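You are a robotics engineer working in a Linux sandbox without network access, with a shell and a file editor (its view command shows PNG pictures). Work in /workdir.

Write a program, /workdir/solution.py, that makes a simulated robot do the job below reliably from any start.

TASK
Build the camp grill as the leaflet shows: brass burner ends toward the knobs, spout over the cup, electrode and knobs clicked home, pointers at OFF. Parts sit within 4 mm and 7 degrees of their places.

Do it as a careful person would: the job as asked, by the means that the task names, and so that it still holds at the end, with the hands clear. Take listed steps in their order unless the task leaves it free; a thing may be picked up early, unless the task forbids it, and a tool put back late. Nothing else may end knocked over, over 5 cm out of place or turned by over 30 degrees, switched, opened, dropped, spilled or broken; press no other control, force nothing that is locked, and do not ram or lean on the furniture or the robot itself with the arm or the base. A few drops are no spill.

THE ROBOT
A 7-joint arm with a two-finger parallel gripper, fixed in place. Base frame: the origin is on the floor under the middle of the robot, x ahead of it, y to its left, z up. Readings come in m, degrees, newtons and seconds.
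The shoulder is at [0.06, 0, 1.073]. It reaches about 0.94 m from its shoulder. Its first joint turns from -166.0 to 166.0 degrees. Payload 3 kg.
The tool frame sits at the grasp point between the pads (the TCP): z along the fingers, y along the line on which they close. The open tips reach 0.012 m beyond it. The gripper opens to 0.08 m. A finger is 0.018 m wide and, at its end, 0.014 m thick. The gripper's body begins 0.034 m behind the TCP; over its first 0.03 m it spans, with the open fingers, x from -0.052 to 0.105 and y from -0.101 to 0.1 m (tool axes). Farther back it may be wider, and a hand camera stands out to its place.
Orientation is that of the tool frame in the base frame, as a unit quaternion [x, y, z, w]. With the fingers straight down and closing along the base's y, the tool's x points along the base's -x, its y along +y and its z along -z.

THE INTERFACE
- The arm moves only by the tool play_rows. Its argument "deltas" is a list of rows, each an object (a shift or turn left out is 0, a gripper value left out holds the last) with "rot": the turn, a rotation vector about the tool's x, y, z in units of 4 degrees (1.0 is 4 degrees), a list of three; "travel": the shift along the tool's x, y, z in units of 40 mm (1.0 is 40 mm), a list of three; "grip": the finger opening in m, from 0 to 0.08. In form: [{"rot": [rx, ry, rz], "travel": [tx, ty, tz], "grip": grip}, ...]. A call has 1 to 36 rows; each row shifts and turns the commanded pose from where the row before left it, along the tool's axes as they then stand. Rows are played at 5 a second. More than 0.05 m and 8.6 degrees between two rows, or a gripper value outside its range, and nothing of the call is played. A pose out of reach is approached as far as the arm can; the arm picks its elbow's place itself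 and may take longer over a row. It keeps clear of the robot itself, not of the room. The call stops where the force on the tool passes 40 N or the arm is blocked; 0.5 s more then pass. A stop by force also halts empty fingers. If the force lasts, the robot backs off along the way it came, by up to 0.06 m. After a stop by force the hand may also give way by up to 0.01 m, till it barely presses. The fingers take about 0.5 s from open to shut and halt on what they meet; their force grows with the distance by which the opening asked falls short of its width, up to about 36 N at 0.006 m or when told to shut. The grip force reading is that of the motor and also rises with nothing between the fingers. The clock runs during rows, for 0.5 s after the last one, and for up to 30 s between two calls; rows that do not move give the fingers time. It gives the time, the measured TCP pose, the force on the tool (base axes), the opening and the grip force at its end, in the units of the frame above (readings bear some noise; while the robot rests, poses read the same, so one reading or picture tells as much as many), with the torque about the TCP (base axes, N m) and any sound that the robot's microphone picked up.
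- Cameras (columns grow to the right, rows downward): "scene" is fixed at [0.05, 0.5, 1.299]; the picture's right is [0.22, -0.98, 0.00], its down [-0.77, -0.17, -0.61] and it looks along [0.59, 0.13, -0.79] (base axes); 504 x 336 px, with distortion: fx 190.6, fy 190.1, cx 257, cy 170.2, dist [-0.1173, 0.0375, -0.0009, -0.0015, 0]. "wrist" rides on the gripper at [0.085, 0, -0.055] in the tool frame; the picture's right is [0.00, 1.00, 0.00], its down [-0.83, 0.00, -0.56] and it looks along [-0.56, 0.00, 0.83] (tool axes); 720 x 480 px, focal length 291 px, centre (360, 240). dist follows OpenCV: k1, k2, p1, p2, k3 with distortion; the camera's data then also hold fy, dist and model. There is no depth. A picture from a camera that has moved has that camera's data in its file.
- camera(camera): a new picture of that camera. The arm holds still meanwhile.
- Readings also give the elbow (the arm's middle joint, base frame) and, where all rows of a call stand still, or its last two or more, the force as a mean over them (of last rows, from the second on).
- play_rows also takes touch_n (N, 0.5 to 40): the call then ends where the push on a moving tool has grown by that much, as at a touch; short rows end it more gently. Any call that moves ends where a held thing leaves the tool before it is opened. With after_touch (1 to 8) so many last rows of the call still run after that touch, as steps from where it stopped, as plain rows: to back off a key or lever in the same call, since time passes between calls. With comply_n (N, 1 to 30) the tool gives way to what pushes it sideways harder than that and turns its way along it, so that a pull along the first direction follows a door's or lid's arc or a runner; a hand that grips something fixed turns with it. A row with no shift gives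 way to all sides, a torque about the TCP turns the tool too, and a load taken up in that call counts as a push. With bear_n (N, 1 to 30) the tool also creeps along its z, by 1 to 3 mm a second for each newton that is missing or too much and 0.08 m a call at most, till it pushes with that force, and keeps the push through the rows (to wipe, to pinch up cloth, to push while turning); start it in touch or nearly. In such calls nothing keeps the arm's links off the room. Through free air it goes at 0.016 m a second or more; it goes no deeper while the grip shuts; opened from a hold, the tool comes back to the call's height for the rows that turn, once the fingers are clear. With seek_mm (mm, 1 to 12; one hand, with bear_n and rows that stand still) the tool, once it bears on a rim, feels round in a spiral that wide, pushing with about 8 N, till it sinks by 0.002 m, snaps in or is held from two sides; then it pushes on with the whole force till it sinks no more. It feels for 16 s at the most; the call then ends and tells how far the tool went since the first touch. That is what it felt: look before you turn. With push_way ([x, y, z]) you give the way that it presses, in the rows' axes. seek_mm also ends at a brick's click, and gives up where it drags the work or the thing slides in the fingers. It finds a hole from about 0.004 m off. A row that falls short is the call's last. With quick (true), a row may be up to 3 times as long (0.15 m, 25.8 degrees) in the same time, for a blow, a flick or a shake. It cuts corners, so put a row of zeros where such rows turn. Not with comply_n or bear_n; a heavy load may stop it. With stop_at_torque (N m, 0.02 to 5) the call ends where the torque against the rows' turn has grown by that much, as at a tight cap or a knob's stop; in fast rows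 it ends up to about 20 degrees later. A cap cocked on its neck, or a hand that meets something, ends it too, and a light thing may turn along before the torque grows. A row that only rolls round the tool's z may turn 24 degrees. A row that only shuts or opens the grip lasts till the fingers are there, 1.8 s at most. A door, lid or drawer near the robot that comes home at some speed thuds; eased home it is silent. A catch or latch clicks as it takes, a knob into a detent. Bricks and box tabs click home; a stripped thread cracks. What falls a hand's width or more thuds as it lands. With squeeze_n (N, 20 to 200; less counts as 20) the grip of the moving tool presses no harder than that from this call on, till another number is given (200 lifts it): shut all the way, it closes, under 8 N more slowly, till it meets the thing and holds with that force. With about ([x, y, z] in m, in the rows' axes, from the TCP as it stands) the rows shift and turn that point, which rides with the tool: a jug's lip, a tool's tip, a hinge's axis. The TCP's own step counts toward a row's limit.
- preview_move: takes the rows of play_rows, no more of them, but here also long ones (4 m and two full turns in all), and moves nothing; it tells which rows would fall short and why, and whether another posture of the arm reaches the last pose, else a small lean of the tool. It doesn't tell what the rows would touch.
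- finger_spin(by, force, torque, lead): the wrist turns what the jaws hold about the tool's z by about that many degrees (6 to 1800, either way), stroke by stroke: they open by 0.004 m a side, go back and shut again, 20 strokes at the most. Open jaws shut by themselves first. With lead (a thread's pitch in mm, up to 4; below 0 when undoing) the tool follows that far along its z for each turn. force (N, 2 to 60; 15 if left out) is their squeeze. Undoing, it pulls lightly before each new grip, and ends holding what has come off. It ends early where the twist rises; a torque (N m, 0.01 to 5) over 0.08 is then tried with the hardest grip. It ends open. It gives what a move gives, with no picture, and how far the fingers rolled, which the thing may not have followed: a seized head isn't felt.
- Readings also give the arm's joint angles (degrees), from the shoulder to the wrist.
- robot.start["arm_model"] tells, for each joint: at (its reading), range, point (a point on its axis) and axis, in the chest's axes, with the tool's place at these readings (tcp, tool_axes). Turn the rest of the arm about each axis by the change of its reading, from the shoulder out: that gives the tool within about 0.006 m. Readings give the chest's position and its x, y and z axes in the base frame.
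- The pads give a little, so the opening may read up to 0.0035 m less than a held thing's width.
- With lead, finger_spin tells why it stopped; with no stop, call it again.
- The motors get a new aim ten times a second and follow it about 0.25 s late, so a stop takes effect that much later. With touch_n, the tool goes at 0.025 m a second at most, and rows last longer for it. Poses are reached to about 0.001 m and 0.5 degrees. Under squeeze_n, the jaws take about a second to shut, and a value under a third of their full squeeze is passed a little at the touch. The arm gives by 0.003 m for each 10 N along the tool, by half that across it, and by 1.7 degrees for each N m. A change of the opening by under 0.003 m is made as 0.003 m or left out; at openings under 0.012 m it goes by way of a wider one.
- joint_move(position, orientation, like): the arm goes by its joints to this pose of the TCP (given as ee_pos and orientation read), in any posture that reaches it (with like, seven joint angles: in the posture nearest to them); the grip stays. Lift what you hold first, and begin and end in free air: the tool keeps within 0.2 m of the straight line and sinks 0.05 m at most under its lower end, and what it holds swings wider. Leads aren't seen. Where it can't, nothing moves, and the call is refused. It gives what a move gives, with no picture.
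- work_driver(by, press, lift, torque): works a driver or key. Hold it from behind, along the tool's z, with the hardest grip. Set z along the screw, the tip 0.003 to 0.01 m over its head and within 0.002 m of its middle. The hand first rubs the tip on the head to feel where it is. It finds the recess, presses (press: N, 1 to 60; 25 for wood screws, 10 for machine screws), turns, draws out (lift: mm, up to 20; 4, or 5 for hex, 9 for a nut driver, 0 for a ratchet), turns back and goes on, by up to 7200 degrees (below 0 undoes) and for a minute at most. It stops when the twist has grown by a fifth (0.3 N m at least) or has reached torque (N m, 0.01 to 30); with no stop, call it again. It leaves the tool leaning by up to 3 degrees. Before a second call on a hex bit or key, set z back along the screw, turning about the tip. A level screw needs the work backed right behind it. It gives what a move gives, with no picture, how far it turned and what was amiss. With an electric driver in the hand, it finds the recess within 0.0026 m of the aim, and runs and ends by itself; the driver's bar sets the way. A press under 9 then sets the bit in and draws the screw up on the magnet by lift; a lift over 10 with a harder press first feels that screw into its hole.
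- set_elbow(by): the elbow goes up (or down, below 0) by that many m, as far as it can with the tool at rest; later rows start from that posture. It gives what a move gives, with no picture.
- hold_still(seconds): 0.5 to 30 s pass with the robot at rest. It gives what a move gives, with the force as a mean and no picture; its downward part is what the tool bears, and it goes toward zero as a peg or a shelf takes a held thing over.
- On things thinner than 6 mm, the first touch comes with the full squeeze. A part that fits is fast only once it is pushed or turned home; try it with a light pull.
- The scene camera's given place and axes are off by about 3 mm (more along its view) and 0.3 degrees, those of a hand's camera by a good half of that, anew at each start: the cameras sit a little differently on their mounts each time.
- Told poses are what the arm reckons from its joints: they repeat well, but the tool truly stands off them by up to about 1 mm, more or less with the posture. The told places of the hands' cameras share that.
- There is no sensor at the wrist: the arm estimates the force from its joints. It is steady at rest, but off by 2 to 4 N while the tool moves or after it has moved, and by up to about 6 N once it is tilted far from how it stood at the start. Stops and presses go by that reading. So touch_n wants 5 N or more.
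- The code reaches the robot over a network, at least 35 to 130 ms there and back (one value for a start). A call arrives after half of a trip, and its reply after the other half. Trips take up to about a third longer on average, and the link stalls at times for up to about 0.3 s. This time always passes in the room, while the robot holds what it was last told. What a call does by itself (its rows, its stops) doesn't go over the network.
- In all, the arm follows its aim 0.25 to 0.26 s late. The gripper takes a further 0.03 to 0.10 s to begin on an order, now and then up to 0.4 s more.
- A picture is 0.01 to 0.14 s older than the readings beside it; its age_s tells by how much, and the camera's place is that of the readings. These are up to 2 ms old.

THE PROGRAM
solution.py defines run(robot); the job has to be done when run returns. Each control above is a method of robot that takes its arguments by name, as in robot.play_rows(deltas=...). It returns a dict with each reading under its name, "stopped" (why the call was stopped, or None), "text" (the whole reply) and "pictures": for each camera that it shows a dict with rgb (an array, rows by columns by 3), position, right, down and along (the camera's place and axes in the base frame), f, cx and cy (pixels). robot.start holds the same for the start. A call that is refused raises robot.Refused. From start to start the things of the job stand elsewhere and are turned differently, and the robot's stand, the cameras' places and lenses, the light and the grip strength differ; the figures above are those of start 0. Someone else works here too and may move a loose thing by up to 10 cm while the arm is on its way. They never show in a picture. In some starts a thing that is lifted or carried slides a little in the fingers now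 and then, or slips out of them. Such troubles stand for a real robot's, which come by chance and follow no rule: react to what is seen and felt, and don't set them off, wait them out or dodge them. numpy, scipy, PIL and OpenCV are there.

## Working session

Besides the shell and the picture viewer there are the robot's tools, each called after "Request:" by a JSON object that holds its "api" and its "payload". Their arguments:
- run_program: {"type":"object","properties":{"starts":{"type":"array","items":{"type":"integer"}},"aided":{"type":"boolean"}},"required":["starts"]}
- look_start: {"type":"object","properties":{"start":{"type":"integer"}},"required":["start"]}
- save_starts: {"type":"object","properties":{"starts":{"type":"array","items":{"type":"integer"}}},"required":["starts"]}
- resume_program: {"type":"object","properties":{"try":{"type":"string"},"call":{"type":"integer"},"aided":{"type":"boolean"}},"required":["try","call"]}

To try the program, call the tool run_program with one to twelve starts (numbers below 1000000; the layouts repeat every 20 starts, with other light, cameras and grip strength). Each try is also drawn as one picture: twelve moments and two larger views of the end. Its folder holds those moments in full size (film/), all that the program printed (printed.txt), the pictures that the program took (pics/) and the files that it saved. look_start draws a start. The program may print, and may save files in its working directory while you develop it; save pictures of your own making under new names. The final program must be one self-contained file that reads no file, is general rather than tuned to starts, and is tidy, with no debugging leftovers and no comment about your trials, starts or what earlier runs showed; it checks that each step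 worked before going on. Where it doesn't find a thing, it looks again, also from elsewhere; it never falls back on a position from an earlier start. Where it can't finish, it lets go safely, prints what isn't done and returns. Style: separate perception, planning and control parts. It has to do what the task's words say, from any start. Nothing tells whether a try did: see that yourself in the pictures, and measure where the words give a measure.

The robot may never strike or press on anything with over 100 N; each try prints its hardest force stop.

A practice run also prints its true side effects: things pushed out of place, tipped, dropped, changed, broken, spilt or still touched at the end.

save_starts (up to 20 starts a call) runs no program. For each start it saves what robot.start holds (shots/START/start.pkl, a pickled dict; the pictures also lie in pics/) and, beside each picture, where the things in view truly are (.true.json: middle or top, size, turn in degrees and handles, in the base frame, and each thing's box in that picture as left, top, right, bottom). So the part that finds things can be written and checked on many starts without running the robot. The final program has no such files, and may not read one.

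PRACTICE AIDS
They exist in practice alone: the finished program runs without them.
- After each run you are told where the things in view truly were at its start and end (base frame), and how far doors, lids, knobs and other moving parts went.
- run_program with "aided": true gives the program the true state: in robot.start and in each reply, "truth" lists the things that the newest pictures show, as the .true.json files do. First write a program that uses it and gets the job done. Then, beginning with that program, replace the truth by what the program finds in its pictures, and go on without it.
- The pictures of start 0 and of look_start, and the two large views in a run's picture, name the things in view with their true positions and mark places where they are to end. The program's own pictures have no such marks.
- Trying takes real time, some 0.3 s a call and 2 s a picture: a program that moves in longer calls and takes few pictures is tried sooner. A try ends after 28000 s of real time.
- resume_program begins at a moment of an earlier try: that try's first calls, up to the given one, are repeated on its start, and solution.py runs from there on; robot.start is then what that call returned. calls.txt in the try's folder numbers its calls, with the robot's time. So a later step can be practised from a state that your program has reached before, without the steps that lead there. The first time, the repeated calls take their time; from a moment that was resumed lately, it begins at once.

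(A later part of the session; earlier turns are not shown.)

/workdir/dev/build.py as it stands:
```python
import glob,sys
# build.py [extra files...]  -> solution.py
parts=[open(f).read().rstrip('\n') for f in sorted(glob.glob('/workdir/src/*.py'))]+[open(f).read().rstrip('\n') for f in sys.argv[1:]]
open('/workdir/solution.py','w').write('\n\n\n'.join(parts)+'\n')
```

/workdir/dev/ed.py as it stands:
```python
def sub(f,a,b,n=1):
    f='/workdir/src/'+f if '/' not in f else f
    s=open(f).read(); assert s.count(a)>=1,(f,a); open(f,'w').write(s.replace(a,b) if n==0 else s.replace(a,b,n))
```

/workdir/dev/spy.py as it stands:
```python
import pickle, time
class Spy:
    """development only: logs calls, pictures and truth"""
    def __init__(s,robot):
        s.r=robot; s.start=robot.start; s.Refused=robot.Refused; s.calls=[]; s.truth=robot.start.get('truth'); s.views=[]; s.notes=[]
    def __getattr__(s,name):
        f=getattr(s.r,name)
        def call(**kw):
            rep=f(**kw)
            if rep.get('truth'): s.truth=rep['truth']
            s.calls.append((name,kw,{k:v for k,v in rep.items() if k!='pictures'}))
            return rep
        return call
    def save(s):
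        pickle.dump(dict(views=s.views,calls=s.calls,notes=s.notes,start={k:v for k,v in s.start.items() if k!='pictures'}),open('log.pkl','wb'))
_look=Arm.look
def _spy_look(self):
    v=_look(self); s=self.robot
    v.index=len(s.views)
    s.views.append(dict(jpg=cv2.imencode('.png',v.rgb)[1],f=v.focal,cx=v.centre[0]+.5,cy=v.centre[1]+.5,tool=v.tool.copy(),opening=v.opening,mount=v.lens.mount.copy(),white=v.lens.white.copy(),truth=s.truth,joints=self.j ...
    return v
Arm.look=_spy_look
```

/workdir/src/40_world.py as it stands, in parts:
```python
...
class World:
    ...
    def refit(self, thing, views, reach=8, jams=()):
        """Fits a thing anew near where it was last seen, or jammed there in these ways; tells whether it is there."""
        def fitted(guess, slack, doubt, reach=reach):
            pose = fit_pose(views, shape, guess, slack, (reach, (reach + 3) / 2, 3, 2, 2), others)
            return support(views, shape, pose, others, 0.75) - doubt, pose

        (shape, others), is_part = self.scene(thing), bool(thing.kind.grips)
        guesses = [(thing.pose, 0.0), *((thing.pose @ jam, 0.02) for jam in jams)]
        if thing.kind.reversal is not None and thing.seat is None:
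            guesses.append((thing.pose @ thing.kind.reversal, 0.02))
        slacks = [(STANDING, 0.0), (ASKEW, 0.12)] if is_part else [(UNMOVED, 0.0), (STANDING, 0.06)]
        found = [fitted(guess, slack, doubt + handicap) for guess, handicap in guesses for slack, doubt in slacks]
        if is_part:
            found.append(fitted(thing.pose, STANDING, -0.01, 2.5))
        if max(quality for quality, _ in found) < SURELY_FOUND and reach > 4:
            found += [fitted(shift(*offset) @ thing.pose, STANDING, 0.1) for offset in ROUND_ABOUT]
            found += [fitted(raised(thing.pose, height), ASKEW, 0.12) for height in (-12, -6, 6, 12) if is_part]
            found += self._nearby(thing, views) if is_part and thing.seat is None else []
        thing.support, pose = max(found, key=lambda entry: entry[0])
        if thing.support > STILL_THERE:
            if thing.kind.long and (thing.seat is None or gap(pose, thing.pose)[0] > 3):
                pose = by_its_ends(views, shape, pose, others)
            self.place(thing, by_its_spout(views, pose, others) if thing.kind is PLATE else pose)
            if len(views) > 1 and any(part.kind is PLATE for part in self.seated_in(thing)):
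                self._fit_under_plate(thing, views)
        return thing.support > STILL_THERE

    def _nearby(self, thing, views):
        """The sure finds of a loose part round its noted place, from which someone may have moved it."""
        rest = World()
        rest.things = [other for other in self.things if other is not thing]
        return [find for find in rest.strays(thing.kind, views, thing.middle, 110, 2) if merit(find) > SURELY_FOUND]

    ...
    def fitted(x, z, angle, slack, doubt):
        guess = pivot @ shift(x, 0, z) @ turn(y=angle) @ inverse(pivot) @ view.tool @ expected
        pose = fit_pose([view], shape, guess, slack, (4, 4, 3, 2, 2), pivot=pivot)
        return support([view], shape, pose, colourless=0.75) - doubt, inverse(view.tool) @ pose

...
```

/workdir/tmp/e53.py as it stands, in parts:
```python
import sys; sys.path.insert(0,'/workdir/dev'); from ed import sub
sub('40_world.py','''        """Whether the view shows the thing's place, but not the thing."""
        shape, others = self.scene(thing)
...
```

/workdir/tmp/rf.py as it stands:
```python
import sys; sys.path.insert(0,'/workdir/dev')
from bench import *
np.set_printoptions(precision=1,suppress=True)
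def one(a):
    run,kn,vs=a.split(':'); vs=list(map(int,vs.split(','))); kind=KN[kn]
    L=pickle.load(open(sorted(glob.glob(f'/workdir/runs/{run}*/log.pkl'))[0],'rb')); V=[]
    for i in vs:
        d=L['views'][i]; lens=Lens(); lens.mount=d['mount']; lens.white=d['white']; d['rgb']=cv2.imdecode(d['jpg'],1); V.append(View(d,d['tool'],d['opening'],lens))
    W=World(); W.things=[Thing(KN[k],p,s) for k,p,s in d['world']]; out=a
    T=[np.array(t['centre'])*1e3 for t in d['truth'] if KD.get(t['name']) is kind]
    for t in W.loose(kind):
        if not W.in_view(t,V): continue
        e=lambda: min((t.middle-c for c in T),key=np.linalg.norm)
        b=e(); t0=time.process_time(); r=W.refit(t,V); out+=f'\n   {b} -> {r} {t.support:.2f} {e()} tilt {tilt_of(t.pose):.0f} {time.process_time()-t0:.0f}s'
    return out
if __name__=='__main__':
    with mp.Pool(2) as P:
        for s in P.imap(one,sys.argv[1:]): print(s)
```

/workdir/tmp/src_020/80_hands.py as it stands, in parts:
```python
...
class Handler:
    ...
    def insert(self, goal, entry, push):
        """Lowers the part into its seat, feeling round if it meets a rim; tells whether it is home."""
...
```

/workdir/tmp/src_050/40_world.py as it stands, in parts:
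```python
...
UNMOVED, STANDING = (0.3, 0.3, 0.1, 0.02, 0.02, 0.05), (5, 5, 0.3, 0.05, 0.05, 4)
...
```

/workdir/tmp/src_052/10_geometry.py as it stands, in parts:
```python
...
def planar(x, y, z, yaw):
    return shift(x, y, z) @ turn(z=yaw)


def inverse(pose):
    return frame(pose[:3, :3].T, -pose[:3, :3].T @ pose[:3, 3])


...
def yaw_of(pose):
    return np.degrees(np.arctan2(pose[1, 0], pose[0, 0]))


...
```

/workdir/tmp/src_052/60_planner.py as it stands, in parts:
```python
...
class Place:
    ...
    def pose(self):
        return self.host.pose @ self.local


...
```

```bash
cd /workdir; sed -n 1,16p src/35_search.py; sed -n 155,262p src/35_search.py; grep -n "def planar\|def yaw_of\|def raised\|def unrolled" -A6 src/*.py
```

```text
# ----------------------------------------------------------------------------
# Perception: searching a stretch of the table for a thing
# ----------------------------------------------------------------------------

class Overview:
    """Views laid flat on level planes over a square, to try a model at all its places at once."""

    DIRECTIONS = 18

    def __init__(self, views, centre, half_width, cell):
        self.views, self.cell = views, cell
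        self.count = 2 * int(half_width / cell)
        self.corner = np.array(centre[:2]) - (self.count - 1) / 2 * cell
        self.masks = [self._clear_pixels(view) for view in views]
        self.layers = {}

RESTING, STANDING, FALLEN = (6, 6, 0.1, 0.1, 0.1, 4), (5, 5, 0.3, 0.05, 0.05, 4), (6, 6, 6, 8, 8, 8)


def merit(find):
    return find[0]


def overlap(shape, a, b):
    """Whether a thing at pose b would have its middle within one at pose a."""
    middle = apply(inverse(a) @ b, shape.middle)
    return bool(((middle > shape.hull.min(0) - 4) & (middle < shape.hull.max(0) + 4)).all())


def half_turned(shape, pose):
    pivot = shift(*apply(pose, shape.middle))
    return pivot @ turn(z=180) @ inverse(pivot) @ pose


def edge_evidence(views, shape, pose, others):
    """The edges that the pose explains, less those it lacks."""
    share, count = edge_support(views, shape, pose, others)
    return count * (share - 0.4)


def by_its_spout(views, pose, others):
    """The plate's pose or its half turn. Little but the spout tells them apart, so all else is kept the same."""
    turned = pose @ turn(z=180)
    gain = edge_evidence(views, PLATE.shape, turned, others) - edge_evidence(views, PLATE.shape, pose, others)
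    return turned if gain > 6 else pose


def by_its_ends(views, shape, pose, others):
    """The pose of a long part, or a better one along its length. Little but its ends tells them apart."""
    def evidence(candidate):
        return edge_evidence(views, shape, candidate, others)

    shifted = sorted((pose @ shift(holes * HOLE_PITCH) for holes in range(-12, 13) if holes), key=evidence)
    best = max((fit_pose(views, shape, guess, STANDING, (5, 3, 2, 2), others) for guess in shifted[-3:]), key=evidence)
    return best if evidence(best) > 1.02 * evidence(pose) + 1 else pose


def crowded(shape, pose, others):
    """Whether a thing at this pose would reach well into one of the others."""
    points = apply(pose, shape.points - np.clip(shape.points - shape.middle, -2.5, 2.5))
    return sum(other.holds(apply(inverse(place), points), -0.3) for other, place in others) > 0.17


def distinct(shape, finds):
    """The finds, which are pairs of a merit and a pose, best first and each place once."""
    kept = []
    for find in sorted(finds, key=merit, reverse=True):
        if np.isfinite(find[0]) and not any(overlap(shape, better, find[1]) for _, better in kept):
            kept.append(find)
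    return kept


def ranked(views, kind, guesses, others, reach=4):
    """The guesses fitted to the views, with their support."""
    poses = [fit_pose(views, kind.shape, guess, RESTING, (reach, 4, 3, 2), others) for guess in guesses]
    return distinct(kind.shape, [(support(views, kind.shape, pose, others), pose) for pose in poses
                                 if not crowded(kind.shape, pose, others)])


def candidates(overview, kind, rests, others, number=6):
    """Where in the overview a thing of this kind may be, lying as in one of the rests."""
    guesses = [pose for rest in rests for pose in overview.likely_poses(kind.shape, rest, kind.span, number)]
    if kind.span > 180:
        guesses += [half_turned(kind.shape, pose) for pose in guesses]
    return ranked(overview.views, kind, guesses, others, 2 * overview.cell)


def look_alikes(shape):
    """Turns and shifts, in a thing's own frame, after which it fills nearly the same space."""
    size, middle = np.ptp(shape.hull, axis=0), shift(*shape.skin(4).mean(0))
    jumps = [frame(matrix) for matrix in Rotation.create_group("O").as_matrix()
             if (np.abs(np.abs(matrix) @ size - size) < 0.45 * size).all()]
    for axis, side in product(np.eye(3), SIDES):
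        radius = np.linalg.norm(size * (1 - axis)) / 2
        jumps += [turn(*side * axis * angle) for angle in (22, 45, 67, 112, 135, 157)
                  if angle * radius < 1100 or radius < 15]
        jumps += [turn(*side * axis * 400 / radius)] * int(radius > 50)
        jumps += [shift(*side * axis * way) for way in (5, 12, 24, 40) if way < max(6, size @ axis / 4)]
    return [middle @ jump @ inverse(middle) for jump in jumps]


def weighed(views, shape, guess, others):
    """A guess at a fallen thing, fitted, after its evidence: the edges it explains, less those it lacks."""
    pose = fit_pose(views, shape, guess, FALLEN, (6, 4, 2.5), others)
    share, count = edge_support(views, shape, pose, others)
    evidence = count * (share * min(1.0, 0.6 + colour_support(views, shape, pose, others)) - 0.4)
    return -np.inf if count < 40 or crowded(shape, pose, others) else evidence, pose


def make_out(views, shape, guess, others):
    """Climbs from a guess by way of look-alikes to the pose with the most evidence: (evidence, pose)."""
    best, jumps = weighed(views, shape, guess, others), look_alikes(shape)
    for _ in range(4):
        last, best = best, max([best, *(weighed(views, shape, best[1] @ jump, others) for jump in jumps)], key=merit)
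        if best[0] < last[0] + 0.05 * abs(last[0]) or np.isinf(best[0]):
            break
    return best


def resting_on(floor, shape, pose):
    """The pose, with the thing's middle over the origin and its lowest point at the height floor."""
    return shift(*-apply(pose, shape.middle)[:2], floor - apply(pose, shape.hull)[:, 2].min()) @ pose
src/10_geometry.py:30:def planar(x, y, z, yaw):
src/10_geometry.py-31-    return shift(x, y, z) @ turn(z=yaw)
src/10_geometry.py-32-
src/10_geometry.py-33-
src/10_geometry.py-34-def inverse(pose):
src/10_geometry.py-35-    return frame(pose[:3, :3].T, -pose[:3, :3].T @ pose[:3, 3])
src/10_geometry.py-36-
--
src/10_geometry.py:54:def yaw_of(pose):
src/10_geometry.py-55-    return np.degrees(np.arctan2(pose[1, 0], pose[0, 0]))
src/10_geometry.py-56-
src/10_geometry.py-57-
src/10_geometry.py-58-def tilt_of(pose):
src/10_geometry.py-59-    return np.degrees(np.arccos(np.clip(pose[2, 2], -1, 1)))
src/10_geometry.py-60-
--
src/10_geometry.py:78:def raised(pose, height):
src/10_geometry.py-79-    return shift(z=height) @ pose
src/10_geometry.py-80-
src/10_geometry.py-81-
src/10_geometry.py-82-def grid_of(*axes):
src/10_geometry.py-83-    """All combinations of the values, one in each row."""
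src/10_geometry.py-84-    return np.stack(np.meshgrid(*axes, indexing="ij"), -1).reshape(-1, len(axes)).astype(float)
--
src/25_kinds.py:56:def unrolled(kind, pose):
src/25_kinds.py-57-    """The pose of a round part, told with its y upward as for its grips."""
src/25_kinds.py-58-    return max(turned_alike(kind, pose, 2), key=lambda alike: alike[2, 1]) if kind.round else pose
src/25_kinds.py-59-
src/25_kinds.py-60-
src/25_kinds.py-61-def pinches(points, headings, width, pitches=(0,), cost=0.0, reach_cost=0.01):
src/25_kinds.py-62-    """Grips from above; those near the part's middle and with an upright tool cost least."""
```

```bash
cd /workdir; python3 - <<'E'
import sys; sys.path.insert(0,'/workdir/dev')
from ed import sub
sub('40_world.py','''            found += self._nearby(thing, views) if is_part and thing.seat is None else []
''','''            for quality, pose in self._nearby(thing, views) if is_part and thing.seat is None else ():
                pushed = footing(pose) @ inverse(footing(thing.pose)) @ thing.pose
                found += [(quality - 0.1, pose), fitted(pushed, STANDING, 0.0)]
''')
sub('10_geometry.py','''def tilt_of(pose):
''','''def footing(pose):
    """The level frame on the floor under a pose."""
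    return planar(*pose[:2, 3], 0, yaw_of(pose))


def tilt_of(pose):
''')
E
python3 dev/build.py; cd dev; export OMP_NUM_THREADS=1; python3 ../tmp/rf.py "052_start239:grease cup:60" "052_start239:grease cup:60,61" "052_start239:grease cup:62,63,64" "052_start239:grease cup:70" "051_start227:flame shield:50" "043_start217:short wind guard:94" "040_start208:grease cup:45" "052_start238:long wind guard:115"; cd ..; python3 dev/lint.py; grep -n "planar(" src/*.py
```

```text
052_start239:grease cup:60
   [-26.3 -15.2  -0.1] -> True 0.75 [ 0.9  0.3 -0.1] tilt 0 7s
052_start239:grease cup:60,61
   [-24.8 -29.3  -0.1] -> True 0.75 [0.9 0.4 0.2] tilt 0 11s
052_start239:grease cup:62,63,64
   [-24.8 -29.4   0.2] -> True 0.90 [ 0.1 -0.2  0.2] tilt 0 11s
052_start239:grease cup:70
   [-23.9 -30.1  -0. ] -> True 0.91 [-0.1  0.1  0.1] tilt 0 7s
051_start227:flame shield:50
   [-46.3  12.3  -4.8] -> True 0.75 [ 0.5 -0.5 -0.7] tilt 3 30s
043_start217:short wind guard:94
   [ 0.2  0.  -0.6] -> True 0.62 [-0.2 -0.7 -0.5] tilt 0 12s
040_start208:grease cup:45
   [-27.  -12.6  -0.4] -> True 0.86 [ 0.5 -0.3  0. ] tilt 0 8s
052_start238:long wind guard:115
   [19.2 -2.7 24.8] -> True 0.81 [ 9.3  1.5 -9.2] tilt 63 26s
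unknown attrs set()
long lines 0 lines 2688
src/10_geometry.py:30:def planar(x, y, z, yaw):
src/10_geometry.py:60:    return planar(*pose[:2, 3], 0, yaw_of(pose))
src/20_models.py:12:GUARD_SEATS = {130: [planar(127.8 * end, 0, 60, 90) for end in SIDES], 190: [shift(0, 97.8, 60)]}     # by length
src/30_fit.py:204:    anchor = planar(*pose[:2, 3], TABLE_TOP, yaw_of(pose))
src/35_search.py:112:        return [planar(*(self.corner + self.cell * np.array([x, y])), 0, best_yaw[y, x]) @ rest
```

```bash
cd /workdir; python3 dev/build.py dev/spy.py dev/trace.py
```

```text
(no output)
```

Request:
{"api": "run_program", "payload": {"starts": [239,246,247,248,249,250,251,252,253,254,255,256], "aided": true}}

```text
start 239: the program ran to its end; ended at 1709 s after 848 calls; force stops 0; side effects: none; picture: runs/053_start239/film.png
truly, at the start (base frame, m): camp grill firebox middle [0.311, 0.38, 0.781], turned -46.0 degrees; burner tube middle [0.444, 0.062, 0.752], turned -45.0 degrees; flame shield middle [0.523, 0.141, 0.753], turned -45.0 degrees; burner tube middle [0.48, 0.098, 0.752], turned -45.0 degrees; flame shield middle [0.573, 0.191, 0.753], turned -45.0 degrees; long wind guard middle [0.182, 0.712, 0.778], turned -45.0 degrees; short wind guard middle [0.624, 0.27, 0.778], turned -45.0 degrees; short wind guard middle [0.626, 0.216, 0.778], turned -45.0 degrees; small grease cup middle [0.047, 0.455, 0.762], turned -45.0 degrees; small cooking plate middle [0.089, 0.619, 0.759], turned -45.0 degrees; camp grill knob middle [-0.085, 0.587, 0.758], turned -45.0 degrees; camp grill knob middle [-0.039, 0.542, 0.758], turned -45.0 degrees; white spark electrode middle [0.018, 0.516, 0.75], turned 92.0 degrees; camp grill plate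 tray middle [0.081, 0.612, 0.751], turned -45.0 degrees
truly, at the end (base frame, m): camp grill firebox middle [0.311, 0.38, 0.781], turned -46.0 degrees; flame shield middle [0.338, 0.443, 0.801], turned -46.0 degrees; burner tube middle [0.273, 0.38, 0.777], turned -46.0 degrees; flame shield middle [0.273, 0.381, 0.801], turned -46.0 degrees; long wind guard middle [0.227, 0.726, 0.749], turned -45.0 degrees; short wind guard middle [0.624, 0.27, 0.778], turned -45.0 degrees; short wind guard middle [0.626, 0.215, 0.778], turned -45.0 degrees; small grease cup middle [0.219, 0.331, 0.787], turned -47.0 degrees; small cooking plate middle [0.299, 0.406, 0.829], turned -46.0 degrees; camp grill knob middle [0.387, 0.262, 0.816], turned -47.0 degrees; camp grill knob middle [0.452, 0.324, 0.816], turned -47.0 degrees; camp grill plate tray middle [0.079, 0.608, 0.751], turned -45.0 degrees; camp grill leaflet middle [0.553, 0.603, 0.873], turned -40.0 degrees
electrode down | a part slipped from fingers | long  did not slide free | long  did not slide free | long  did not slide free | long  did not slide free | long  did not slide free | not done: long , short

start 246: the program ran to its end; ended at 957 s after 584 calls; force stops 0; side effects: none; picture: runs/053_start246/film.png
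truly, at the start (base frame, m): camp grill firebox middle [0.505, 0.351, 0.781], turned 134.0 degrees; burner tube middle [0.621, 0.027, 0.752], turned -45.0 degrees; flame shield middle [0.7, 0.106, 0.753], turned -45.0 degrees; burner tube middle [0.657, 0.063, 0.752], turned -45.0 degrees; flame shield middle [0.75, 0.156, 0.753], turned -45.0 degrees; long wind guard middle [0.359, 0.677, 0.778], turned -45.0 degrees; short wind guard middle [0.8, 0.235, 0.778], turned -45.0 degrees; short wind guard middle [0.803, 0.18, 0.778], turned -45.0 degrees; small grease cup middle [0.224, 0.419, 0.762], turned -45.0 degrees; small cooking plate middle [0.266, 0.584, 0.759], turned -45.0 degrees; camp grill knob middle [0.092, 0.552, 0.758], turned -45.0 degrees; camp grill knob middle [0.137, 0.506, 0.758], turned -45.0 degrees; white spark electrode middle [0.176, 0.467, 0.768], turned -45.0 degrees; camp grill plate tray middle [0.258, 0.576, 0.751], turned -45.0 degrees
truly, at the end (base frame, m): camp grill firebox middle [0.505, 0.351, 0.781], turned 133.0 degrees; long wind guard middle [0.44, 0.252, 0.834], turned -47.0 degrees; short wind guard middle [0.599, 0.226, 0.834], turned 43.0 degrees; short wind guard middle [0.423, 0.412, 0.834], turned 43.0 degrees; small grease cup middle [0.597, 0.401, 0.787], turned -46.0 degrees; small cooking plate middle [0.517, 0.324, 0.829], turned 133.0 degrees; camp grill knob middle [0.365, 0.408, 0.816], turned 134.0 degrees; camp grill knob middle [0.43, 0.47, 0.816], turned 134.0 degrees; camp grill leaflet middle [0.681, 0.591, 0.873], turned -38.0 degrees; burner tray middle [0.716, 0.122, 0.751], turned -45.0 degrees; camp grill plate tray middle [0.258, 0.576, 0.751], turned -45.0 degrees
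cooking plate met something on its way down | grill is built

start 247: the program ran to its end; ended at 968 s after 614 calls; force stops 0; side effects: none; picture: runs/053_start247/film.png
truly, at the start (base frame, m): camp grill firebox middle [0.556, 0.34, 0.781], turned -46.0 degrees; burner tube middle [0.692, 0.027, 0.752], turned -45.0 degrees; flame shield middle [0.771, 0.106, 0.753], turned -45.0 degrees; burner tube middle [0.728, 0.063, 0.752], turned -45.0 degrees; flame shield middle [0.82, 0.155, 0.753], turned -45.0 degrees; long wind guard middle [0.429, 0.677, 0.778], turned -45.0 degrees; short wind guard middle [0.871, 0.235, 0.778], turned -45.0 degrees; short wind guard middle [0.873, 0.18, 0.778], turned -45.0 degrees; small grease cup middle [0.295, 0.419, 0.762], turned -45.0 degrees; small cooking plate middle [0.337, 0.584, 0.759], turned -45.0 degrees; camp grill knob middle [0.168, 0.559, 0.758], turned 82.0 degrees; camp grill knob middle [0.211, 0.518, 0.758], turned 48.0 degrees; white spark electrode middle [0.246, 0.489, 0.75], turned -122.0 degrees; camp grill plate tray middle [0.329, 0.576, 0.751], turned -45.0 degrees
truly, at the end (base frame, m): camp grill firebox middle [0.556, 0.34, 0.781], turned -46.0 degrees; long wind guard middle [0.622, 0.439, 0.834], turned -46.0 degrees; short wind guard middle [0.638, 0.279, 0.834], turned 44.0 degrees; short wind guard middle [0.462, 0.464, 0.834], turned 44.0 degrees; small grease cup middle [0.465, 0.291, 0.787], turned -46.0 degrees; small cooking plate middle [0.545, 0.367, 0.829], turned -46.0 degrees; camp grill knob middle [0.697, 0.284, 0.816], turned -46.0 degrees; camp grill knob middle [0.631, 0.222, 0.816], turned -46.0 degrees; camp grill leaflet middle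 [0.789, 0.564, 0.873], turned -38.0 degrees; burner tray middle [0.784, 0.119, 0.751], turned -45.0 degrees; camp grill plate tray middle [0.328, 0.576, 0.751], turned -45.0 degrees
electrode down | grease cup amiss | grill is built

start 248: the program ran to its end; ended at 931 s after 570 calls; force stops 0; side effects: none; picture: runs/053_start248/film.png
truly, at the start (base frame, m): camp grill firebox middle [0.401, 0.265, 0.781], turned -140.0 degrees; burner tube middle [0.55, -0.044, 0.752], turned -45.0 degrees; flame shield middle [0.629, 0.035, 0.753], turned -45.0 degrees; burner tube middle [0.586, -0.008, 0.752], turned -45.0 degrees; flame shield middle [0.679, 0.085, 0.753], turned -45.0 degrees; long wind guard middle [0.288, 0.606, 0.778], turned -45.0 degrees; short wind guard middle [0.73, 0.164, 0.778], turned -45.0 degrees; short wind guard middle [0.732, 0.109, 0.778], turned -45.0 degrees; small grease cup middle [0.154, 0.349, 0.762], turned -45.0 degrees; small cooking plate middle [0.195, 0.513, 0.759], turned -45.0 degrees; camp grill knob middle [0.021, 0.481, 0.758], turned -45.0 degrees; camp grill knob middle [0.082, 0.438, 0.758], turned 137.0 degrees; white spark electrode middle [0.105, 0.397, 0.768], turned -45.0 degrees; burner tray middle [0.643, 0.049, 0.751], turned -45.0 degrees
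truly, at the end (base frame, m): camp grill firebox middle [0.401, 0.265, 0.781], turned -140.0 degrees; long wind guard middle [0.497, 0.194, 0.834], turned -140.0 degrees; short wind guard middle [0.531, 0.352, 0.834], turned -50.0 degrees; short wind guard middle [0.336, 0.186, 0.834], turned -50.0 degrees; small grease cup middle [0.357, 0.36, 0.787], turned -140.0 degrees; small cooking plate middle [0.428, 0.275, 0.829], turned -140.0 degrees; camp grill knob middle [0.337, 0.128, 0.816], turned -139.0 degrees; camp grill knob middle [0.278, 0.197, 0.816], turned -140.0 degrees; camp grill leaflet middle [0.619, 0.518, 0.873], turned -54.0 degrees; camp grill plate tray middle [0.187, 0.505, 0.751], turned -45.0 degrees; burner tray middle [0.643, 0.049, 0.751], turned -45.0 degrees
knob amiss | grill is built

start 249: the program ran to its end; ended at 1009 s after 631 calls; force stops 0; side effects: none; picture: runs/053_start249/film.png
truly, at the start (base frame, m): camp grill firebox middle [0.391, 0.31, 0.781], turned 47.0 degrees; burner tube middle [0.55, 0.027, 0.752], turned -45.0 degrees; flame shield middle [0.629, 0.106, 0.753], turned -45.0 degrees; burner tube middle [0.586, 0.063, 0.752], turned -45.0 degrees; flame shield middle [0.679, 0.155, 0.753], turned -45.0 degrees; long wind guard middle [0.288, 0.677, 0.778], turned -44.0 degrees; short wind guard middle [0.73, 0.235, 0.778], turned -45.0 degrees; short wind guard middle [0.732, 0.18, 0.778], turned -45.0 degrees; small grease cup middle [0.159, 0.417, 0.762], turned -44.0 degrees; small cooking plate middle [0.145, 0.632, 0.76], turned 146.0 degrees; camp grill knob middle [0.024, 0.546, 0.758], turned -44.0 degrees; camp grill knob middle [0.07, 0.502, 0.758], turned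 -44.0 degrees; white spark electrode middle [0.095, 0.462, 0.75], turned 15.0 degrees; burner tray middle [0.643, 0.12, 0.751], turned -45.0 degrees; camp grill leaflet middle [0.647, 0.57, 0.873], turned -48.0 degrees
truly, at the end (base frame, m): camp grill firebox middle [0.391, 0.309, 0.781], turned 47.0 degrees; long wind guard middle [0.289, 0.369, 0.834], turned 47.0 degrees; short wind guard middle [0.448, 0.395, 0.834], turned -43.0 degrees; short wind guard middle [0.271, 0.209, 0.834], turned -43.0 degrees; small grease cup middle [0.445, 0.222, 0.787], turned -133.0 degrees; small cooking plate middle [0.366, 0.297, 0.829], turned 47.0 degrees; camp grill knob middle [0.505, 0.391, 0.816], turned 47.0 degrees; camp grill knob middle [0.44, 0.453, 0.816], turned 47.0 degrees; camp grill leaflet middle [0.647, 0.57, 0.873], turned -48.0 degrees; burner tray middle [0.643, 0.12, 0.751], turned -45.0 degrees; camp grill plate tray middle [0.19, 0.576, 0.751], turned -44.0 degrees
electrode down | electrode down | grill is built

start 250: the program ran to its end; ended at 1087 s after 664 calls; force stops 0; side effects: none; picture: runs/053_start250/film.png
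truly, at the start (base frame, m): camp grill firebox middle [0.475, 0.339, 0.781], turned -48.0 degrees; burner tube middle [0.621, 0.027, 0.752], turned -45.0 degrees; flame shield middle [0.7, 0.106, 0.753], turned -45.0 degrees; burner tube middle [0.657, 0.063, 0.752], turned -45.0 degrees; flame shield middle [0.75, 0.156, 0.753], turned -45.0 degrees; long wind guard middle [0.359, 0.677, 0.778], turned -45.0 degrees; short wind guard middle [0.8, 0.235, 0.778], turned -45.0 degrees; short wind guard middle [0.803, 0.18, 0.778], turned -45.0 degrees; small grease cup middle [0.224, 0.419, 0.762], turned -45.0 degrees; small cooking plate middle [0.266, 0.584, 0.759], turned -45.0 degrees; camp grill knob middle [0.087, 0.568, 0.758], turned 81.0 degrees; camp grill knob middle [0.137, 0.506, 0.758], turned -45.0 degrees; white spark electrode middle [0.155, 0.466, 0.75], turned -157.0 degrees; burner tray middle [0.714, 0.12, 0.751], turned -45.0 degrees
truly, at the end (base frame, m): camp grill firebox middle [0.475, 0.339, 0.781], turned -48.0 degrees; long wind guard middle [0.543, 0.437, 0.834], turned -48.0 degrees; short wind guard middle [0.555, 0.276, 0.834], turned 42.0 degrees; short wind guard middle [0.384, 0.467, 0.834], turned 42.0 degrees; small grease cup middle [0.381, 0.292, 0.787], turned -48.0 degrees; small cooking plate middle [0.464, 0.366, 0.829], turned -48.0 degrees; camp grill knob middle [0.547, 0.218, 0.816], turned -48.0 degrees; camp grill knob middle [0.614, 0.278, 0.816], turned -48.0 degrees; camp grill leaflet middle [0.688, 0.578, 0.873], turned -51.0 degrees; burner tray middle [0.714, 0.12, 0.751], turned -45.0 degrees; camp grill plate tray middle [0.259, 0.577, 0.751], turned -45.0 degrees
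knob down | electrode down | electrode down | grill is built

start 251: the program ran to its end; ended at 978 s after 640 calls; force stops 0; side effects: none; picture: runs/053_start251/film.png
truly, at the start (base frame, m): camp grill firebox middle [0.405, 0.276, 0.781], turned -45.0 degrees; burner tube middle [0.55, -0.044, 0.752], turned -45.0 degrees; flame shield middle [0.629, 0.035, 0.753], turned -45.0 degrees; burner tube middle [0.586, -0.008, 0.752], turned -45.0 degrees; flame shield middle [0.679, 0.085, 0.753], turned -45.0 degrees; long wind guard middle [0.288, 0.606, 0.778], turned -45.0 degrees; short wind guard middle [0.73, 0.164, 0.778], turned -45.0 degrees; short wind guard middle [0.732, 0.11, 0.778], turned -45.0 degrees; small grease cup middle [0.153, 0.349, 0.762], turned -45.0 degrees; small cooking plate middle [0.195, 0.513, 0.759], turned -45.0 degrees; camp grill knob middle [0.021, 0.481, 0.758], turned -45.0 degrees; camp grill knob middle [0.066, 0.436, 0.758], turned -45.0 degrees; white spark electrode middle [0.105, 0.419, 0.75], turned -34.0 degrees; burner tray middle [0.643, 0.049, 0.751], turned -45.0 degrees
truly, at the end (base frame, m): camp grill firebox middle [0.404, 0.276, 0.781], turned -45.0 degrees; long wind guard middle [0.468, 0.376, 0.834], turned -45.0 degrees; short wind guard middle [0.488, 0.217, 0.834], turned -135.0 degrees; short wind guard middle [0.308, 0.399, 0.834], turned 45.0 degrees; small grease cup middle [0.314, 0.224, 0.787], turned -46.0 degrees; small cooking plate middle [0.392, 0.302, 0.829], turned -45.0 degrees; camp grill knob middle [0.482, 0.159, 0.816], turned -46.0 degrees; camp grill knob middle [0.546, 0.222, 0.816], turned -45.0 degrees; camp grill leaflet middle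 [0.682, 0.436, 0.873], turned -51.0 degrees; camp grill plate tray middle [0.187, 0.506, 0.751], turned -45.0 degrees; burner tray middle [0.644, 0.05, 0.751], turned -45.0 degrees
knob down | electrode down | grill is built

start 252: the program ran to its end; ended at 809 s after 536 calls; force stops 0; side effects: none; picture: runs/053_start252/film.png
truly, at the start (base frame, m): camp grill firebox middle [0.314, 0.373, 0.781], turned -45.0 degrees; burner tube middle [0.444, 0.062, 0.752], turned -45.0 degrees; flame shield middle [0.523, 0.141, 0.753], turned -45.0 degrees; burner tube middle [0.48, 0.098, 0.752], turned -45.0 degrees; flame shield middle [0.573, 0.191, 0.753], turned -45.0 degrees; long wind guard middle [0.182, 0.712, 0.778], turned -45.0 degrees; short wind guard middle [0.624, 0.27, 0.778], turned -45.0 degrees; short wind guard middle [0.626, 0.216, 0.778], turned -45.0 degrees; small grease cup middle [0.047, 0.455, 0.762], turned -45.0 degrees; small cooking plate middle [0.089, 0.619, 0.759], turned -45.0 degrees; camp grill knob middle [-0.085, 0.587, 0.758], turned -45.0 degrees; camp grill knob middle [-0.02, 0.544, 0.758], turned 128.0 degrees; white spark electrode middle [-0.001, 0.503, 0.768], turned -45.0 degrees; camp grill plate tray middle [0.081, 0.612, 0.751], turned -45.0 degrees
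truly, at the end (base frame, m): camp grill firebox middle [0.314, 0.373, 0.781], turned -45.0 degrees; long wind guard middle [0.377, 0.473, 0.834], turned -45.0 degrees; short wind guard middle [0.398, 0.313, 0.834], turned 45.0 degrees; short wind guard middle [0.217, 0.495, 0.834], turned 45.0 degrees; small grease cup middle [0.223, 0.321, 0.787], turned -46.0 degrees; small cooking plate middle [0.302, 0.399, 0.829], turned -45.0 degrees; camp grill knob middle [0.456, 0.319, 0.816], turned -45.0 degrees; camp grill knob middle [0.392, 0.256, 0.816], turned -45.0 degrees; camp grill leaflet middle [0.487, 0.643, 0.873], turned -41.0 degrees; burner tray middle [0.537, 0.155, 0.751], turned -45.0 degrees; camp grill plate tray middle [0.082, 0.612, 0.751], turned -45.0 degrees
grill is built

start 253: the program ran to its end; ended at 823 s after 534 calls; force stops 0; side effects: none; picture: runs/053_start253/film.png
truly, at the start (base frame, m): camp grill firebox middle [0.398, 0.333, 0.781], turned -133.0 degrees; burner tube middle [0.515, 0.062, 0.752], turned -45.0 degrees; flame shield middle [0.594, 0.141, 0.753], turned -45.0 degrees; burner tube middle [0.551, 0.098, 0.752], turned -45.0 degrees; flame shield middle [0.643, 0.191, 0.753], turned -45.0 degrees; long wind guard middle [0.252, 0.712, 0.778], turned -45.0 degrees; short wind guard middle [0.694, 0.27, 0.778], turned -45.0 degrees; short wind guard middle [0.697, 0.216, 0.778], turned -45.0 degrees; small grease cup middle [0.118, 0.455, 0.762], turned -45.0 degrees; small cooking plate middle [0.16, 0.619, 0.759], turned -45.0 degrees; camp grill knob middle [-0.014, 0.587, 0.758], turned -45.0 degrees; camp grill knob middle [0.031, 0.542, 0.758], turned -45.0 degrees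; white spark electrode middle [0.07, 0.503, 0.768], turned -45.0 degrees; camp grill plate tray middle [0.152, 0.612, 0.751], turned -45.0 degrees
truly, at the end (base frame, m): camp grill firebox middle [0.398, 0.333, 0.781], turned -133.0 degrees; long wind guard middle [0.501, 0.273, 0.834], turned -133.0 degrees; short wind guard middle [0.518, 0.433, 0.834], turned -43.0 degrees; short wind guard middle [0.342, 0.247, 0.834], turned -44.0 degrees; small grease cup middle [0.343, 0.422, 0.787], turned -134.0 degrees; small cooking plate middle [0.423, 0.346, 0.829], turned -133.0 degrees; camp grill knob middle [0.283, 0.251, 0.816], turned -133.0 degrees; camp grill knob middle [0.348, 0.189, 0.816], turned -133.0 degrees; burner tray middle [0.608, 0.155, 0.751], turned -45.0 degrees; camp grill leaflet middle [0.685, 0.517, 0.873], turned -52.0 degrees; camp grill plate tray middle [0.152, 0.612, 0.751], turned -45.0 degrees
grill is built

start 254: the program ran to its end; ended at 929 s after 579 calls; force stops 0; side effects: none; picture: runs/053_start254/film.png
truly, at the start (base frame, m): camp grill firebox middle [0.32, 0.385, 0.781], turned -41.0 degrees; burner tube middle [0.479, 0.097, 0.752], turned -45.0 degrees; flame shield middle [0.559, 0.177, 0.753], turned -45.0 degrees; burner tube middle [0.516, 0.134, 0.752], turned -45.0 degrees; flame shield middle [0.608, 0.226, 0.753], turned -45.0 degrees; long wind guard middle [0.22, 0.748, 0.778], turned -45.0 degrees; short wind guard middle [0.659, 0.305, 0.778], turned -45.0 degrees; short wind guard middle [0.661, 0.251, 0.778], turned -45.0 degrees; small grease cup middle [0.084, 0.492, 0.762], turned -45.0 degrees; small cooking plate middle [0.126, 0.656, 0.759], turned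 -45.0 degrees; camp grill knob middle [-0.048, 0.625, 0.758], turned -45.0 degrees; camp grill knob middle [-0.003, 0.579, 0.758], turned -45.0 degrees; white spark electrode middle [0.039, 0.562, 0.75], turned 28.0 degrees; camp grill plate tray middle [0.118, 0.649, 0.751], turned -45.0 degrees
truly, at the end (base frame, m): camp grill firebox middle [0.319, 0.385, 0.781], turned -41.0 degrees; long wind guard middle [0.375, 0.49, 0.834], turned -41.0 degrees; short wind guard middle [0.408, 0.331, 0.835], turned 49.0 degrees; short wind guard middle [0.214, 0.5, 0.834], turned 49.0 degrees; small grease cup middle [0.233, 0.327, 0.787], turned -41.0 degrees; small cooking plate middle [0.306, 0.409, 0.829], turned -41.0 degrees; camp grill knob middle [0.405, 0.273, 0.816], turned -42.0 degrees; camp grill knob middle [0.465, 0.341, 0.816], turned -42.0 degrees; camp grill leaflet middle [0.62, 0.579, 0.873], turned -49.0 degrees; burner tray middle [0.573, 0.191, 0.751], turned -45.0 degrees; camp grill plate tray middle [0.118, 0.648, 0.751], turned -45.0 degrees
electrode down | grill is built

start 255: the program ran to its end; ended at 953 s after 617 calls; force stops 0; side effects: none; picture: runs/053_start255/film.png
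truly, at the start (base frame, m): camp grill firebox middle [0.439, 0.434, 0.781], turned -44.0 degrees; burner tube middle [0.56, 0.13, 0.752], turned -45.0 degrees; flame shield middle [0.665, 0.212, 0.753], turned -45.0 degrees; burner tube middle [0.622, 0.169, 0.752], turned -45.0 degrees; flame shield middle [0.714, 0.261, 0.753], turned -45.0 degrees; long wind guard middle [0.323, 0.783, 0.778], turned -45.0 degrees; short wind guard middle [0.765, 0.34, 0.778], turned -45.0 degrees; short wind guard middle [0.767, 0.286, 0.778], turned -45.0 degrees; small grease cup middle [0.189, 0.525, 0.762], turned -45.0 degrees; small cooking plate middle [0.231, 0.69, 0.759], turned -45.0 degrees; camp grill knob middle [0.057, 0.658, 0.758], turned -45.0 degrees; camp grill knob middle [0.102, 0.612, 0.758], turned -45.0 degrees; white spark electrode middle [0.17, 0.58, 0.75], turned 58.0 degrees; burner tray middle [0.679, 0.226, 0.751], turned -45.0 degrees; camp grill plate tray middle [0.223, 0.682, 0.751], turned -45.0 degrees; camp grill leaflet middle [0.758, 0.583, 0.873], turned -51.0 degrees
truly, at the end (base frame, m): camp grill firebox middle [0.439, 0.434, 0.781], turned -44.0 degrees; long wind guard middle [0.499, 0.537, 0.834], turned -43.0 degrees; short wind guard middle [0.524, 0.377, 0.834], turned 46.0 degrees; short wind guard middle [0.339, 0.554, 0.834], turned 46.0 degrees; small grease cup middle [0.35, 0.38, 0.787], turned -44.0 degrees; small cooking plate middle [0.426, 0.46, 0.829], turned -44.0 degrees; camp grill knob middle [0.582, 0.384, 0.816], turned -44.0 degrees; camp grill knob middle [0.52, 0.319, 0.816], turned -44.0 degrees; camp grill leaflet middle [0.758, 0.583, 0.873], turned -51.0 degrees; burner tray middle [0.678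, 0.225, 0.751], turned -45.0 degrees; camp grill plate tray middle [0.223, 0.682, 0.751], turned -45.0 degrees
electrode down | burner down | grill is built

start 256: the program ran to its end; ended at 924 s after 583 calls; force stops 0; side effects: none; picture: runs/053_start256/film.png
truly, at the start (base frame, m): camp grill firebox middle [0.34, 0.337, 0.781], turned -46.0 degrees; burner tube middle [0.479, 0.027, 0.752], turned -45.0 degrees; flame shield middle [0.559, 0.106, 0.753], turned -45.0 degrees; burner tube middle [0.515, 0.063, 0.752], turned -45.0 degrees; flame shield middle [0.608, 0.155, 0.753], turned -45.0 degrees; long wind guard middle [0.217, 0.677, 0.778], turned -45.0 degrees; short wind guard middle [0.659, 0.235, 0.778], turned -45.0 degrees; short wind guard middle [0.661, 0.18, 0.778], turned -45.0 degrees; small grease cup middle [0.083, 0.419, 0.762], turned -45.0 degrees; small cooking plate middle [0.125, 0.584, 0.759], turned -45.0 degrees; camp grill knob middle [-0.049, 0.552, 0.758], turned -45.0 degrees; camp grill knob middle [-0.004, 0.506, 0.758], turned -45.0 degrees; white spark electrode middle [0.052, 0.488, 0.75], turned -5.0 degrees; burner tray middle [0.573, 0.12, 0.751], turned -45.0 degrees
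truly, at the end (base frame, m): camp grill firebox middle [0.34, 0.337, 0.781], turned -46.0 degrees; long wind guard middle [0.403, 0.437, 0.834], turned -46.0 degrees; short wind guard middle [0.423, 0.277, 0.834], turned 44.0 degrees; short wind guard middle [0.245, 0.46, 0.834], turned 45.0 degrees; small grease cup middle [0.25, 0.286, 0.787], turned -46.0 degrees; small cooking plate middle [0.328, 0.363, 0.829], turned -46.0 degrees; camp grill knob middle [0.482, 0.282, 0.816], turned -46.0 degrees; camp grill knob middle [0.417, 0.219, 0.816], turned -45.0 degrees; camp grill leaflet middle [0.631, 0.511, 0.873], turned -47.0 degrees; burner tray middle [0.573, 0.12, 0.751], turned -45.0 degrees; camp grill plate tray middle [0.117, 0.576, 0.751], turned -45.0 degrees
electrode down | grill is built
```

```bash
cd /workdir; grep -n -A70 "a part slipped" runs/053_start239/trace.txt | cut -c1-210 | grep -v "\] q \[" | grep -v "refit \(firebox\|burner tray\|leaflet\|knob\|grease\|cooking\|short\)" | head -64
```

```text
253:[465|v80] >> a part slipped from the fingers
254:[465|v80] RECOVER a part slipped from the fingers None [243.9 708.  854.6] stopped in row 5: the held thing left the tool; the commanded pose is now the measured one
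255-[481|v83] stray long wind guard [('0.87', array([218.3, 713.4, 755.4]), '-45 66'), ('0.55', array([176. , 663.1, 770.4]), '-45 86'), ('0.33', array([272.9, 751.7, 744.2]), '135 86')] TRUE [([0.218, 0.713, 0
256-[495|v86] stray long wind guard [('0.83', array([218.2, 713.1, 754.8]), '-45 67')] TRUE [([0.218, 0.713, 0.755], -45.0, 67), ([0.624, 0.27, 0.778], -45.0, 0), ([0.626, 0.215, 0.778], -45.0, 0)]
258-[495|v86] refit plate tray 0.80 [ 0.2 -0.  -0.1 -0.   0.   0. ] z740.0
259-[495|v86] refit long wind guard 0.85 [-0.2  0.2 -0.1 -0.   0.   0. ] z741.5
260-[503|v88] refit plate tray 0.89 [-0.2 -0.1  0.1 -0.   0.  -0. ] z740.1
261-[503|v88] refit long wind guard 0.78 [-0.2 -0.2 -0.1 -0.  -0.   0. ] z741.2
262-[503|v88] plan long wind guard ('1.0 o60.0 w60.0', array([ 0. , 15.1, 29.4]), 'h45', 'p8', 2, None)
263-[503|v88] hindrance None
264-[503|v88] plan long wind guard ('1.0 o60.0 w60.0', array([ 0. , 15.1, 29.4]), 'h45', 'p8', 2, None)
265-[507|v89] refit long wind guard 0.81 [ 0.4 -0.1  0.2 -0.   0.   0. ] z741.2
266-[507|v89] plan long wind guard ('1.0 o60.0 w60.0', array([ 0. , 15.1, 29.4]), 'h45', 'p8', 2, None)
267-[511|v90] refit long wind guard 0.84 [-0.1  0.1 -0.  -0.1 -0.1 -0. ] z741.3
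268-[511|v90] plan long wind guard ('1.0 o60.0 w60.0', array([ 0. , 15.1, 29.4]), 'h45', 'p8', 2, None)
269-[515|v90] sink -5 err [0.5 0.6 0.1] [-0.1  0.   0.1] F [ 0.4 -0.1  1.2] stopped in row 6: the force on
270-[519|v90] plan long wind guard ('1.7 o60.0 w60.0', array([ 0. , 15.1, 29.4]), 'h-135', 'p8', 3, None)
271-[524|v91] refit long wind guard 0.92 [-1.6 -0.7 -0.1  0.  -0.1 -0. ] z740.7
272-[524|v91] plan long wind guard ('1.7 o60.0 w60.0', array([ 0. , 15.1, 29.4]), 'h-135', 'p8', 3, None)
273-[528|v92] refit long wind guard 0.82 [-0.1  0.   0.1  0.1 -0.  -0. ] z740.7
274-[528|v92] plan long wind guard ('1.7 o60.0 w60.0', array([ 0. , 15.1, 29.4]), 'h-135', 'p8', 3, None)
275-[532|v92] sink -5 err [0.1 1.  0.6] [-0.  -0.1  0.1] F [ 0.2 -1.2  1.6] stopped in row 6: the force on
276-[536|v92] plan long wind guard ('1.7 o60.0 w60.0', array([ 0. , 15.1, 29.4]), 'h-135', 'p9', 3, None)
277-[540|v93] refit long wind guard 0.64 [-2.6 -0.6  2.3  0.   0.  -0. ] z738.8
278-[540|v93] plan long wind guard ('2.8 o60.0 w60.0', array([ 0. , 15.1, 29.4]), 'h-135', 'p9', 3, None)
279-[544|v94] refit long wind guard 0.74 [ 0.  -0.4  3.3  0.   0.3  0.1] z739.8
280-[544|v94] plan long wind guard ('3.7 o60.0 w60.0', array([ 0. , 15.1, 29.4]), 'h-135', 'p9', 5, None)
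281-[548|v94] sink -5 err [0.4 0.8 1.1] [-0.1  0.2 -0. ] F [ 1.4 -0.9  0.5] stopped in row 7: the force on
282-[552|v94] >> the long wind guard did not slide free
283-[552|v94] RECOVER the long wind guard did not slide free None [241.7 728.4 821.5] None
285-[569|v97] refit plate tray 0.80 [ 0.5 -0.8  0.  -0.   0.  -0.1] z740.1
286-[569|v97] refit long wind guard 0.71 [-1.1  4.8  4.2  7.3  0.3  0.5] z741.4
287-[577|v99] refit plate tray 0.86 [-0.  -0.1  0.   0.  -0.   0. ] z740.1
288-[577|v99] refit long wind guard 0.83 [-0.1  0.   0.   0.   0.1  0. ] z741.5
289-[577|v99] plan long wind guard ('0.7 o60.0 w60.0', array([-0. , 13.4, 34. ]), 'h45', 'p16', 2, None)
290-[577|v99] hindrance None
291-[577|v99] plan long wind guard ('0.7 o60.0 w60.0', array([-0. , 13.4, 34. ]), 'h45', 'p16', 2, None)
292-[581|v100] refit long wind guard 0.85 [ 0.2  0.1 -0.   0.  -0.1 -0. ] z741.5
293-[581|v100] plan long wind guard ('0.7 o60.0 w60.0', array([-0. , 13.4, 34. ]), 'h45', 'p16', 2, None)
294-[585|v101] refit long wind guard 0.81 [-0.2 -0.2 -0.1  0.1  0.  -0. ] z741.3
295-[585|v101] plan long wind guard ('0.7 o60.0 w60.0', array([-0. , 13.4, 34. ]), 'h45', 'p16', 2, None)
296-[589|v101] sink -5 err [-0.1  0.1 -0.1] [ 0.2 -0.5 -0.2] F [ 0.7 -0.7  1.5] stopped in row 6: the force on
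297-[593|v101] plan long wind guard ('1.0 o60.0 w60.0', array([-0. , 13.4, 34. ]), 'h45', 'p16', 2, None)
298-[597|v102] refit long wind guard 0.88 [ 1.9 -0.3  2.   0.  -0.2 -0.1] z740.9
299-[597|v102] plan long wind guard ('0.7 o60.0 w60.0', array([-0. , 13.4, 34. ]), 'h45', 'p16', 2, None)
300-[601|v103] refit long wind guard 0.84 [-0.2  0.3  0.2  0.  -0.  -0. ] z741.3
301-[601|v103] plan long wind guard ('0.7 o60.0 w60.0', array([-0. , 13.4, 34. ]), 'h45', 'p16', 2, None)
302-[605|v103] sink -5 err [-0.   0.5  0. ] [ 0.   0.1 -0.2] F [0.6 0.2 1.8] stopped in row 6: the force on
303-[609|v103] plan long wind guard ('1.0 o60.0 w60.0', array([ 0. , 13.4, 34. ]), 'h-135', 'p16', 2, None)
304-[614|v104] refit long wind guard 0.74 [-2.  -1.1  2.6  0.   0.2  0. ] z740.2
305-[614|v104] plan long wind guard ('0.7 o60.0 w60.0', array([ 0. , 13.4, 34. ]), 'h-135', 'p16', 2, None)
306-[618|v105] refit long wind guard 0.71 [-0.   1.1 -0.   1.2  0.1  0. ] z741.2
307-[618|v105] plan long wind guard ('0.7 o60.0 w60.0', array([ 0. , 13.4, 34. ]), 'h-135', 'p15', 2, None)
308-[622|v105] sink -5 err [0.2 0.6 0.4] [-0.1  0.2 -0.1] F [ 1.1 -0.4  1.9] stopped in row 6: the force on
309-[626|v105] >> the long wind guard did not slide free
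310-[626|v105] RECOVER the long wind guard did not slide free None [238.4 722.1 821.1] None
312-[642|v108] refit plate tray 0.79 [ 0.1 -0.1 -0.  -0.   0.  -0. ] z740.1
313-[642|v108] refit long wind guard 0.80 [-2.1  0.1  1.3 -0.  -0.2 -0. ] z741.4
314-[650|v110] refit plate tray 0.85 [-0.  -0.2 -0.   0.  -0.   0. ] z740.1
315-[650|v110] refit long wind guard 0.81 [-0.3 -0.  -0.   0.   0.1  0.1] z741.4
316-[650|v110] plan long wind guard ('0.7 o60.0 w60.0', array([ 0. , 13.4, 34. ]), 'h-135', 'p15', 2, None)
317-[650|v110] hindrance None
318-[650|v110] plan long wind guard ('0.7 o60.0 w60.0', array([ 0. , 13.4, 34. ]), 'h-135', 'p15', 2, None)
319-[655|v111] refit long wind guard 0.88 [ 0.  -0.3  0.3  0.  -0.2 -0.1] z741.2
```

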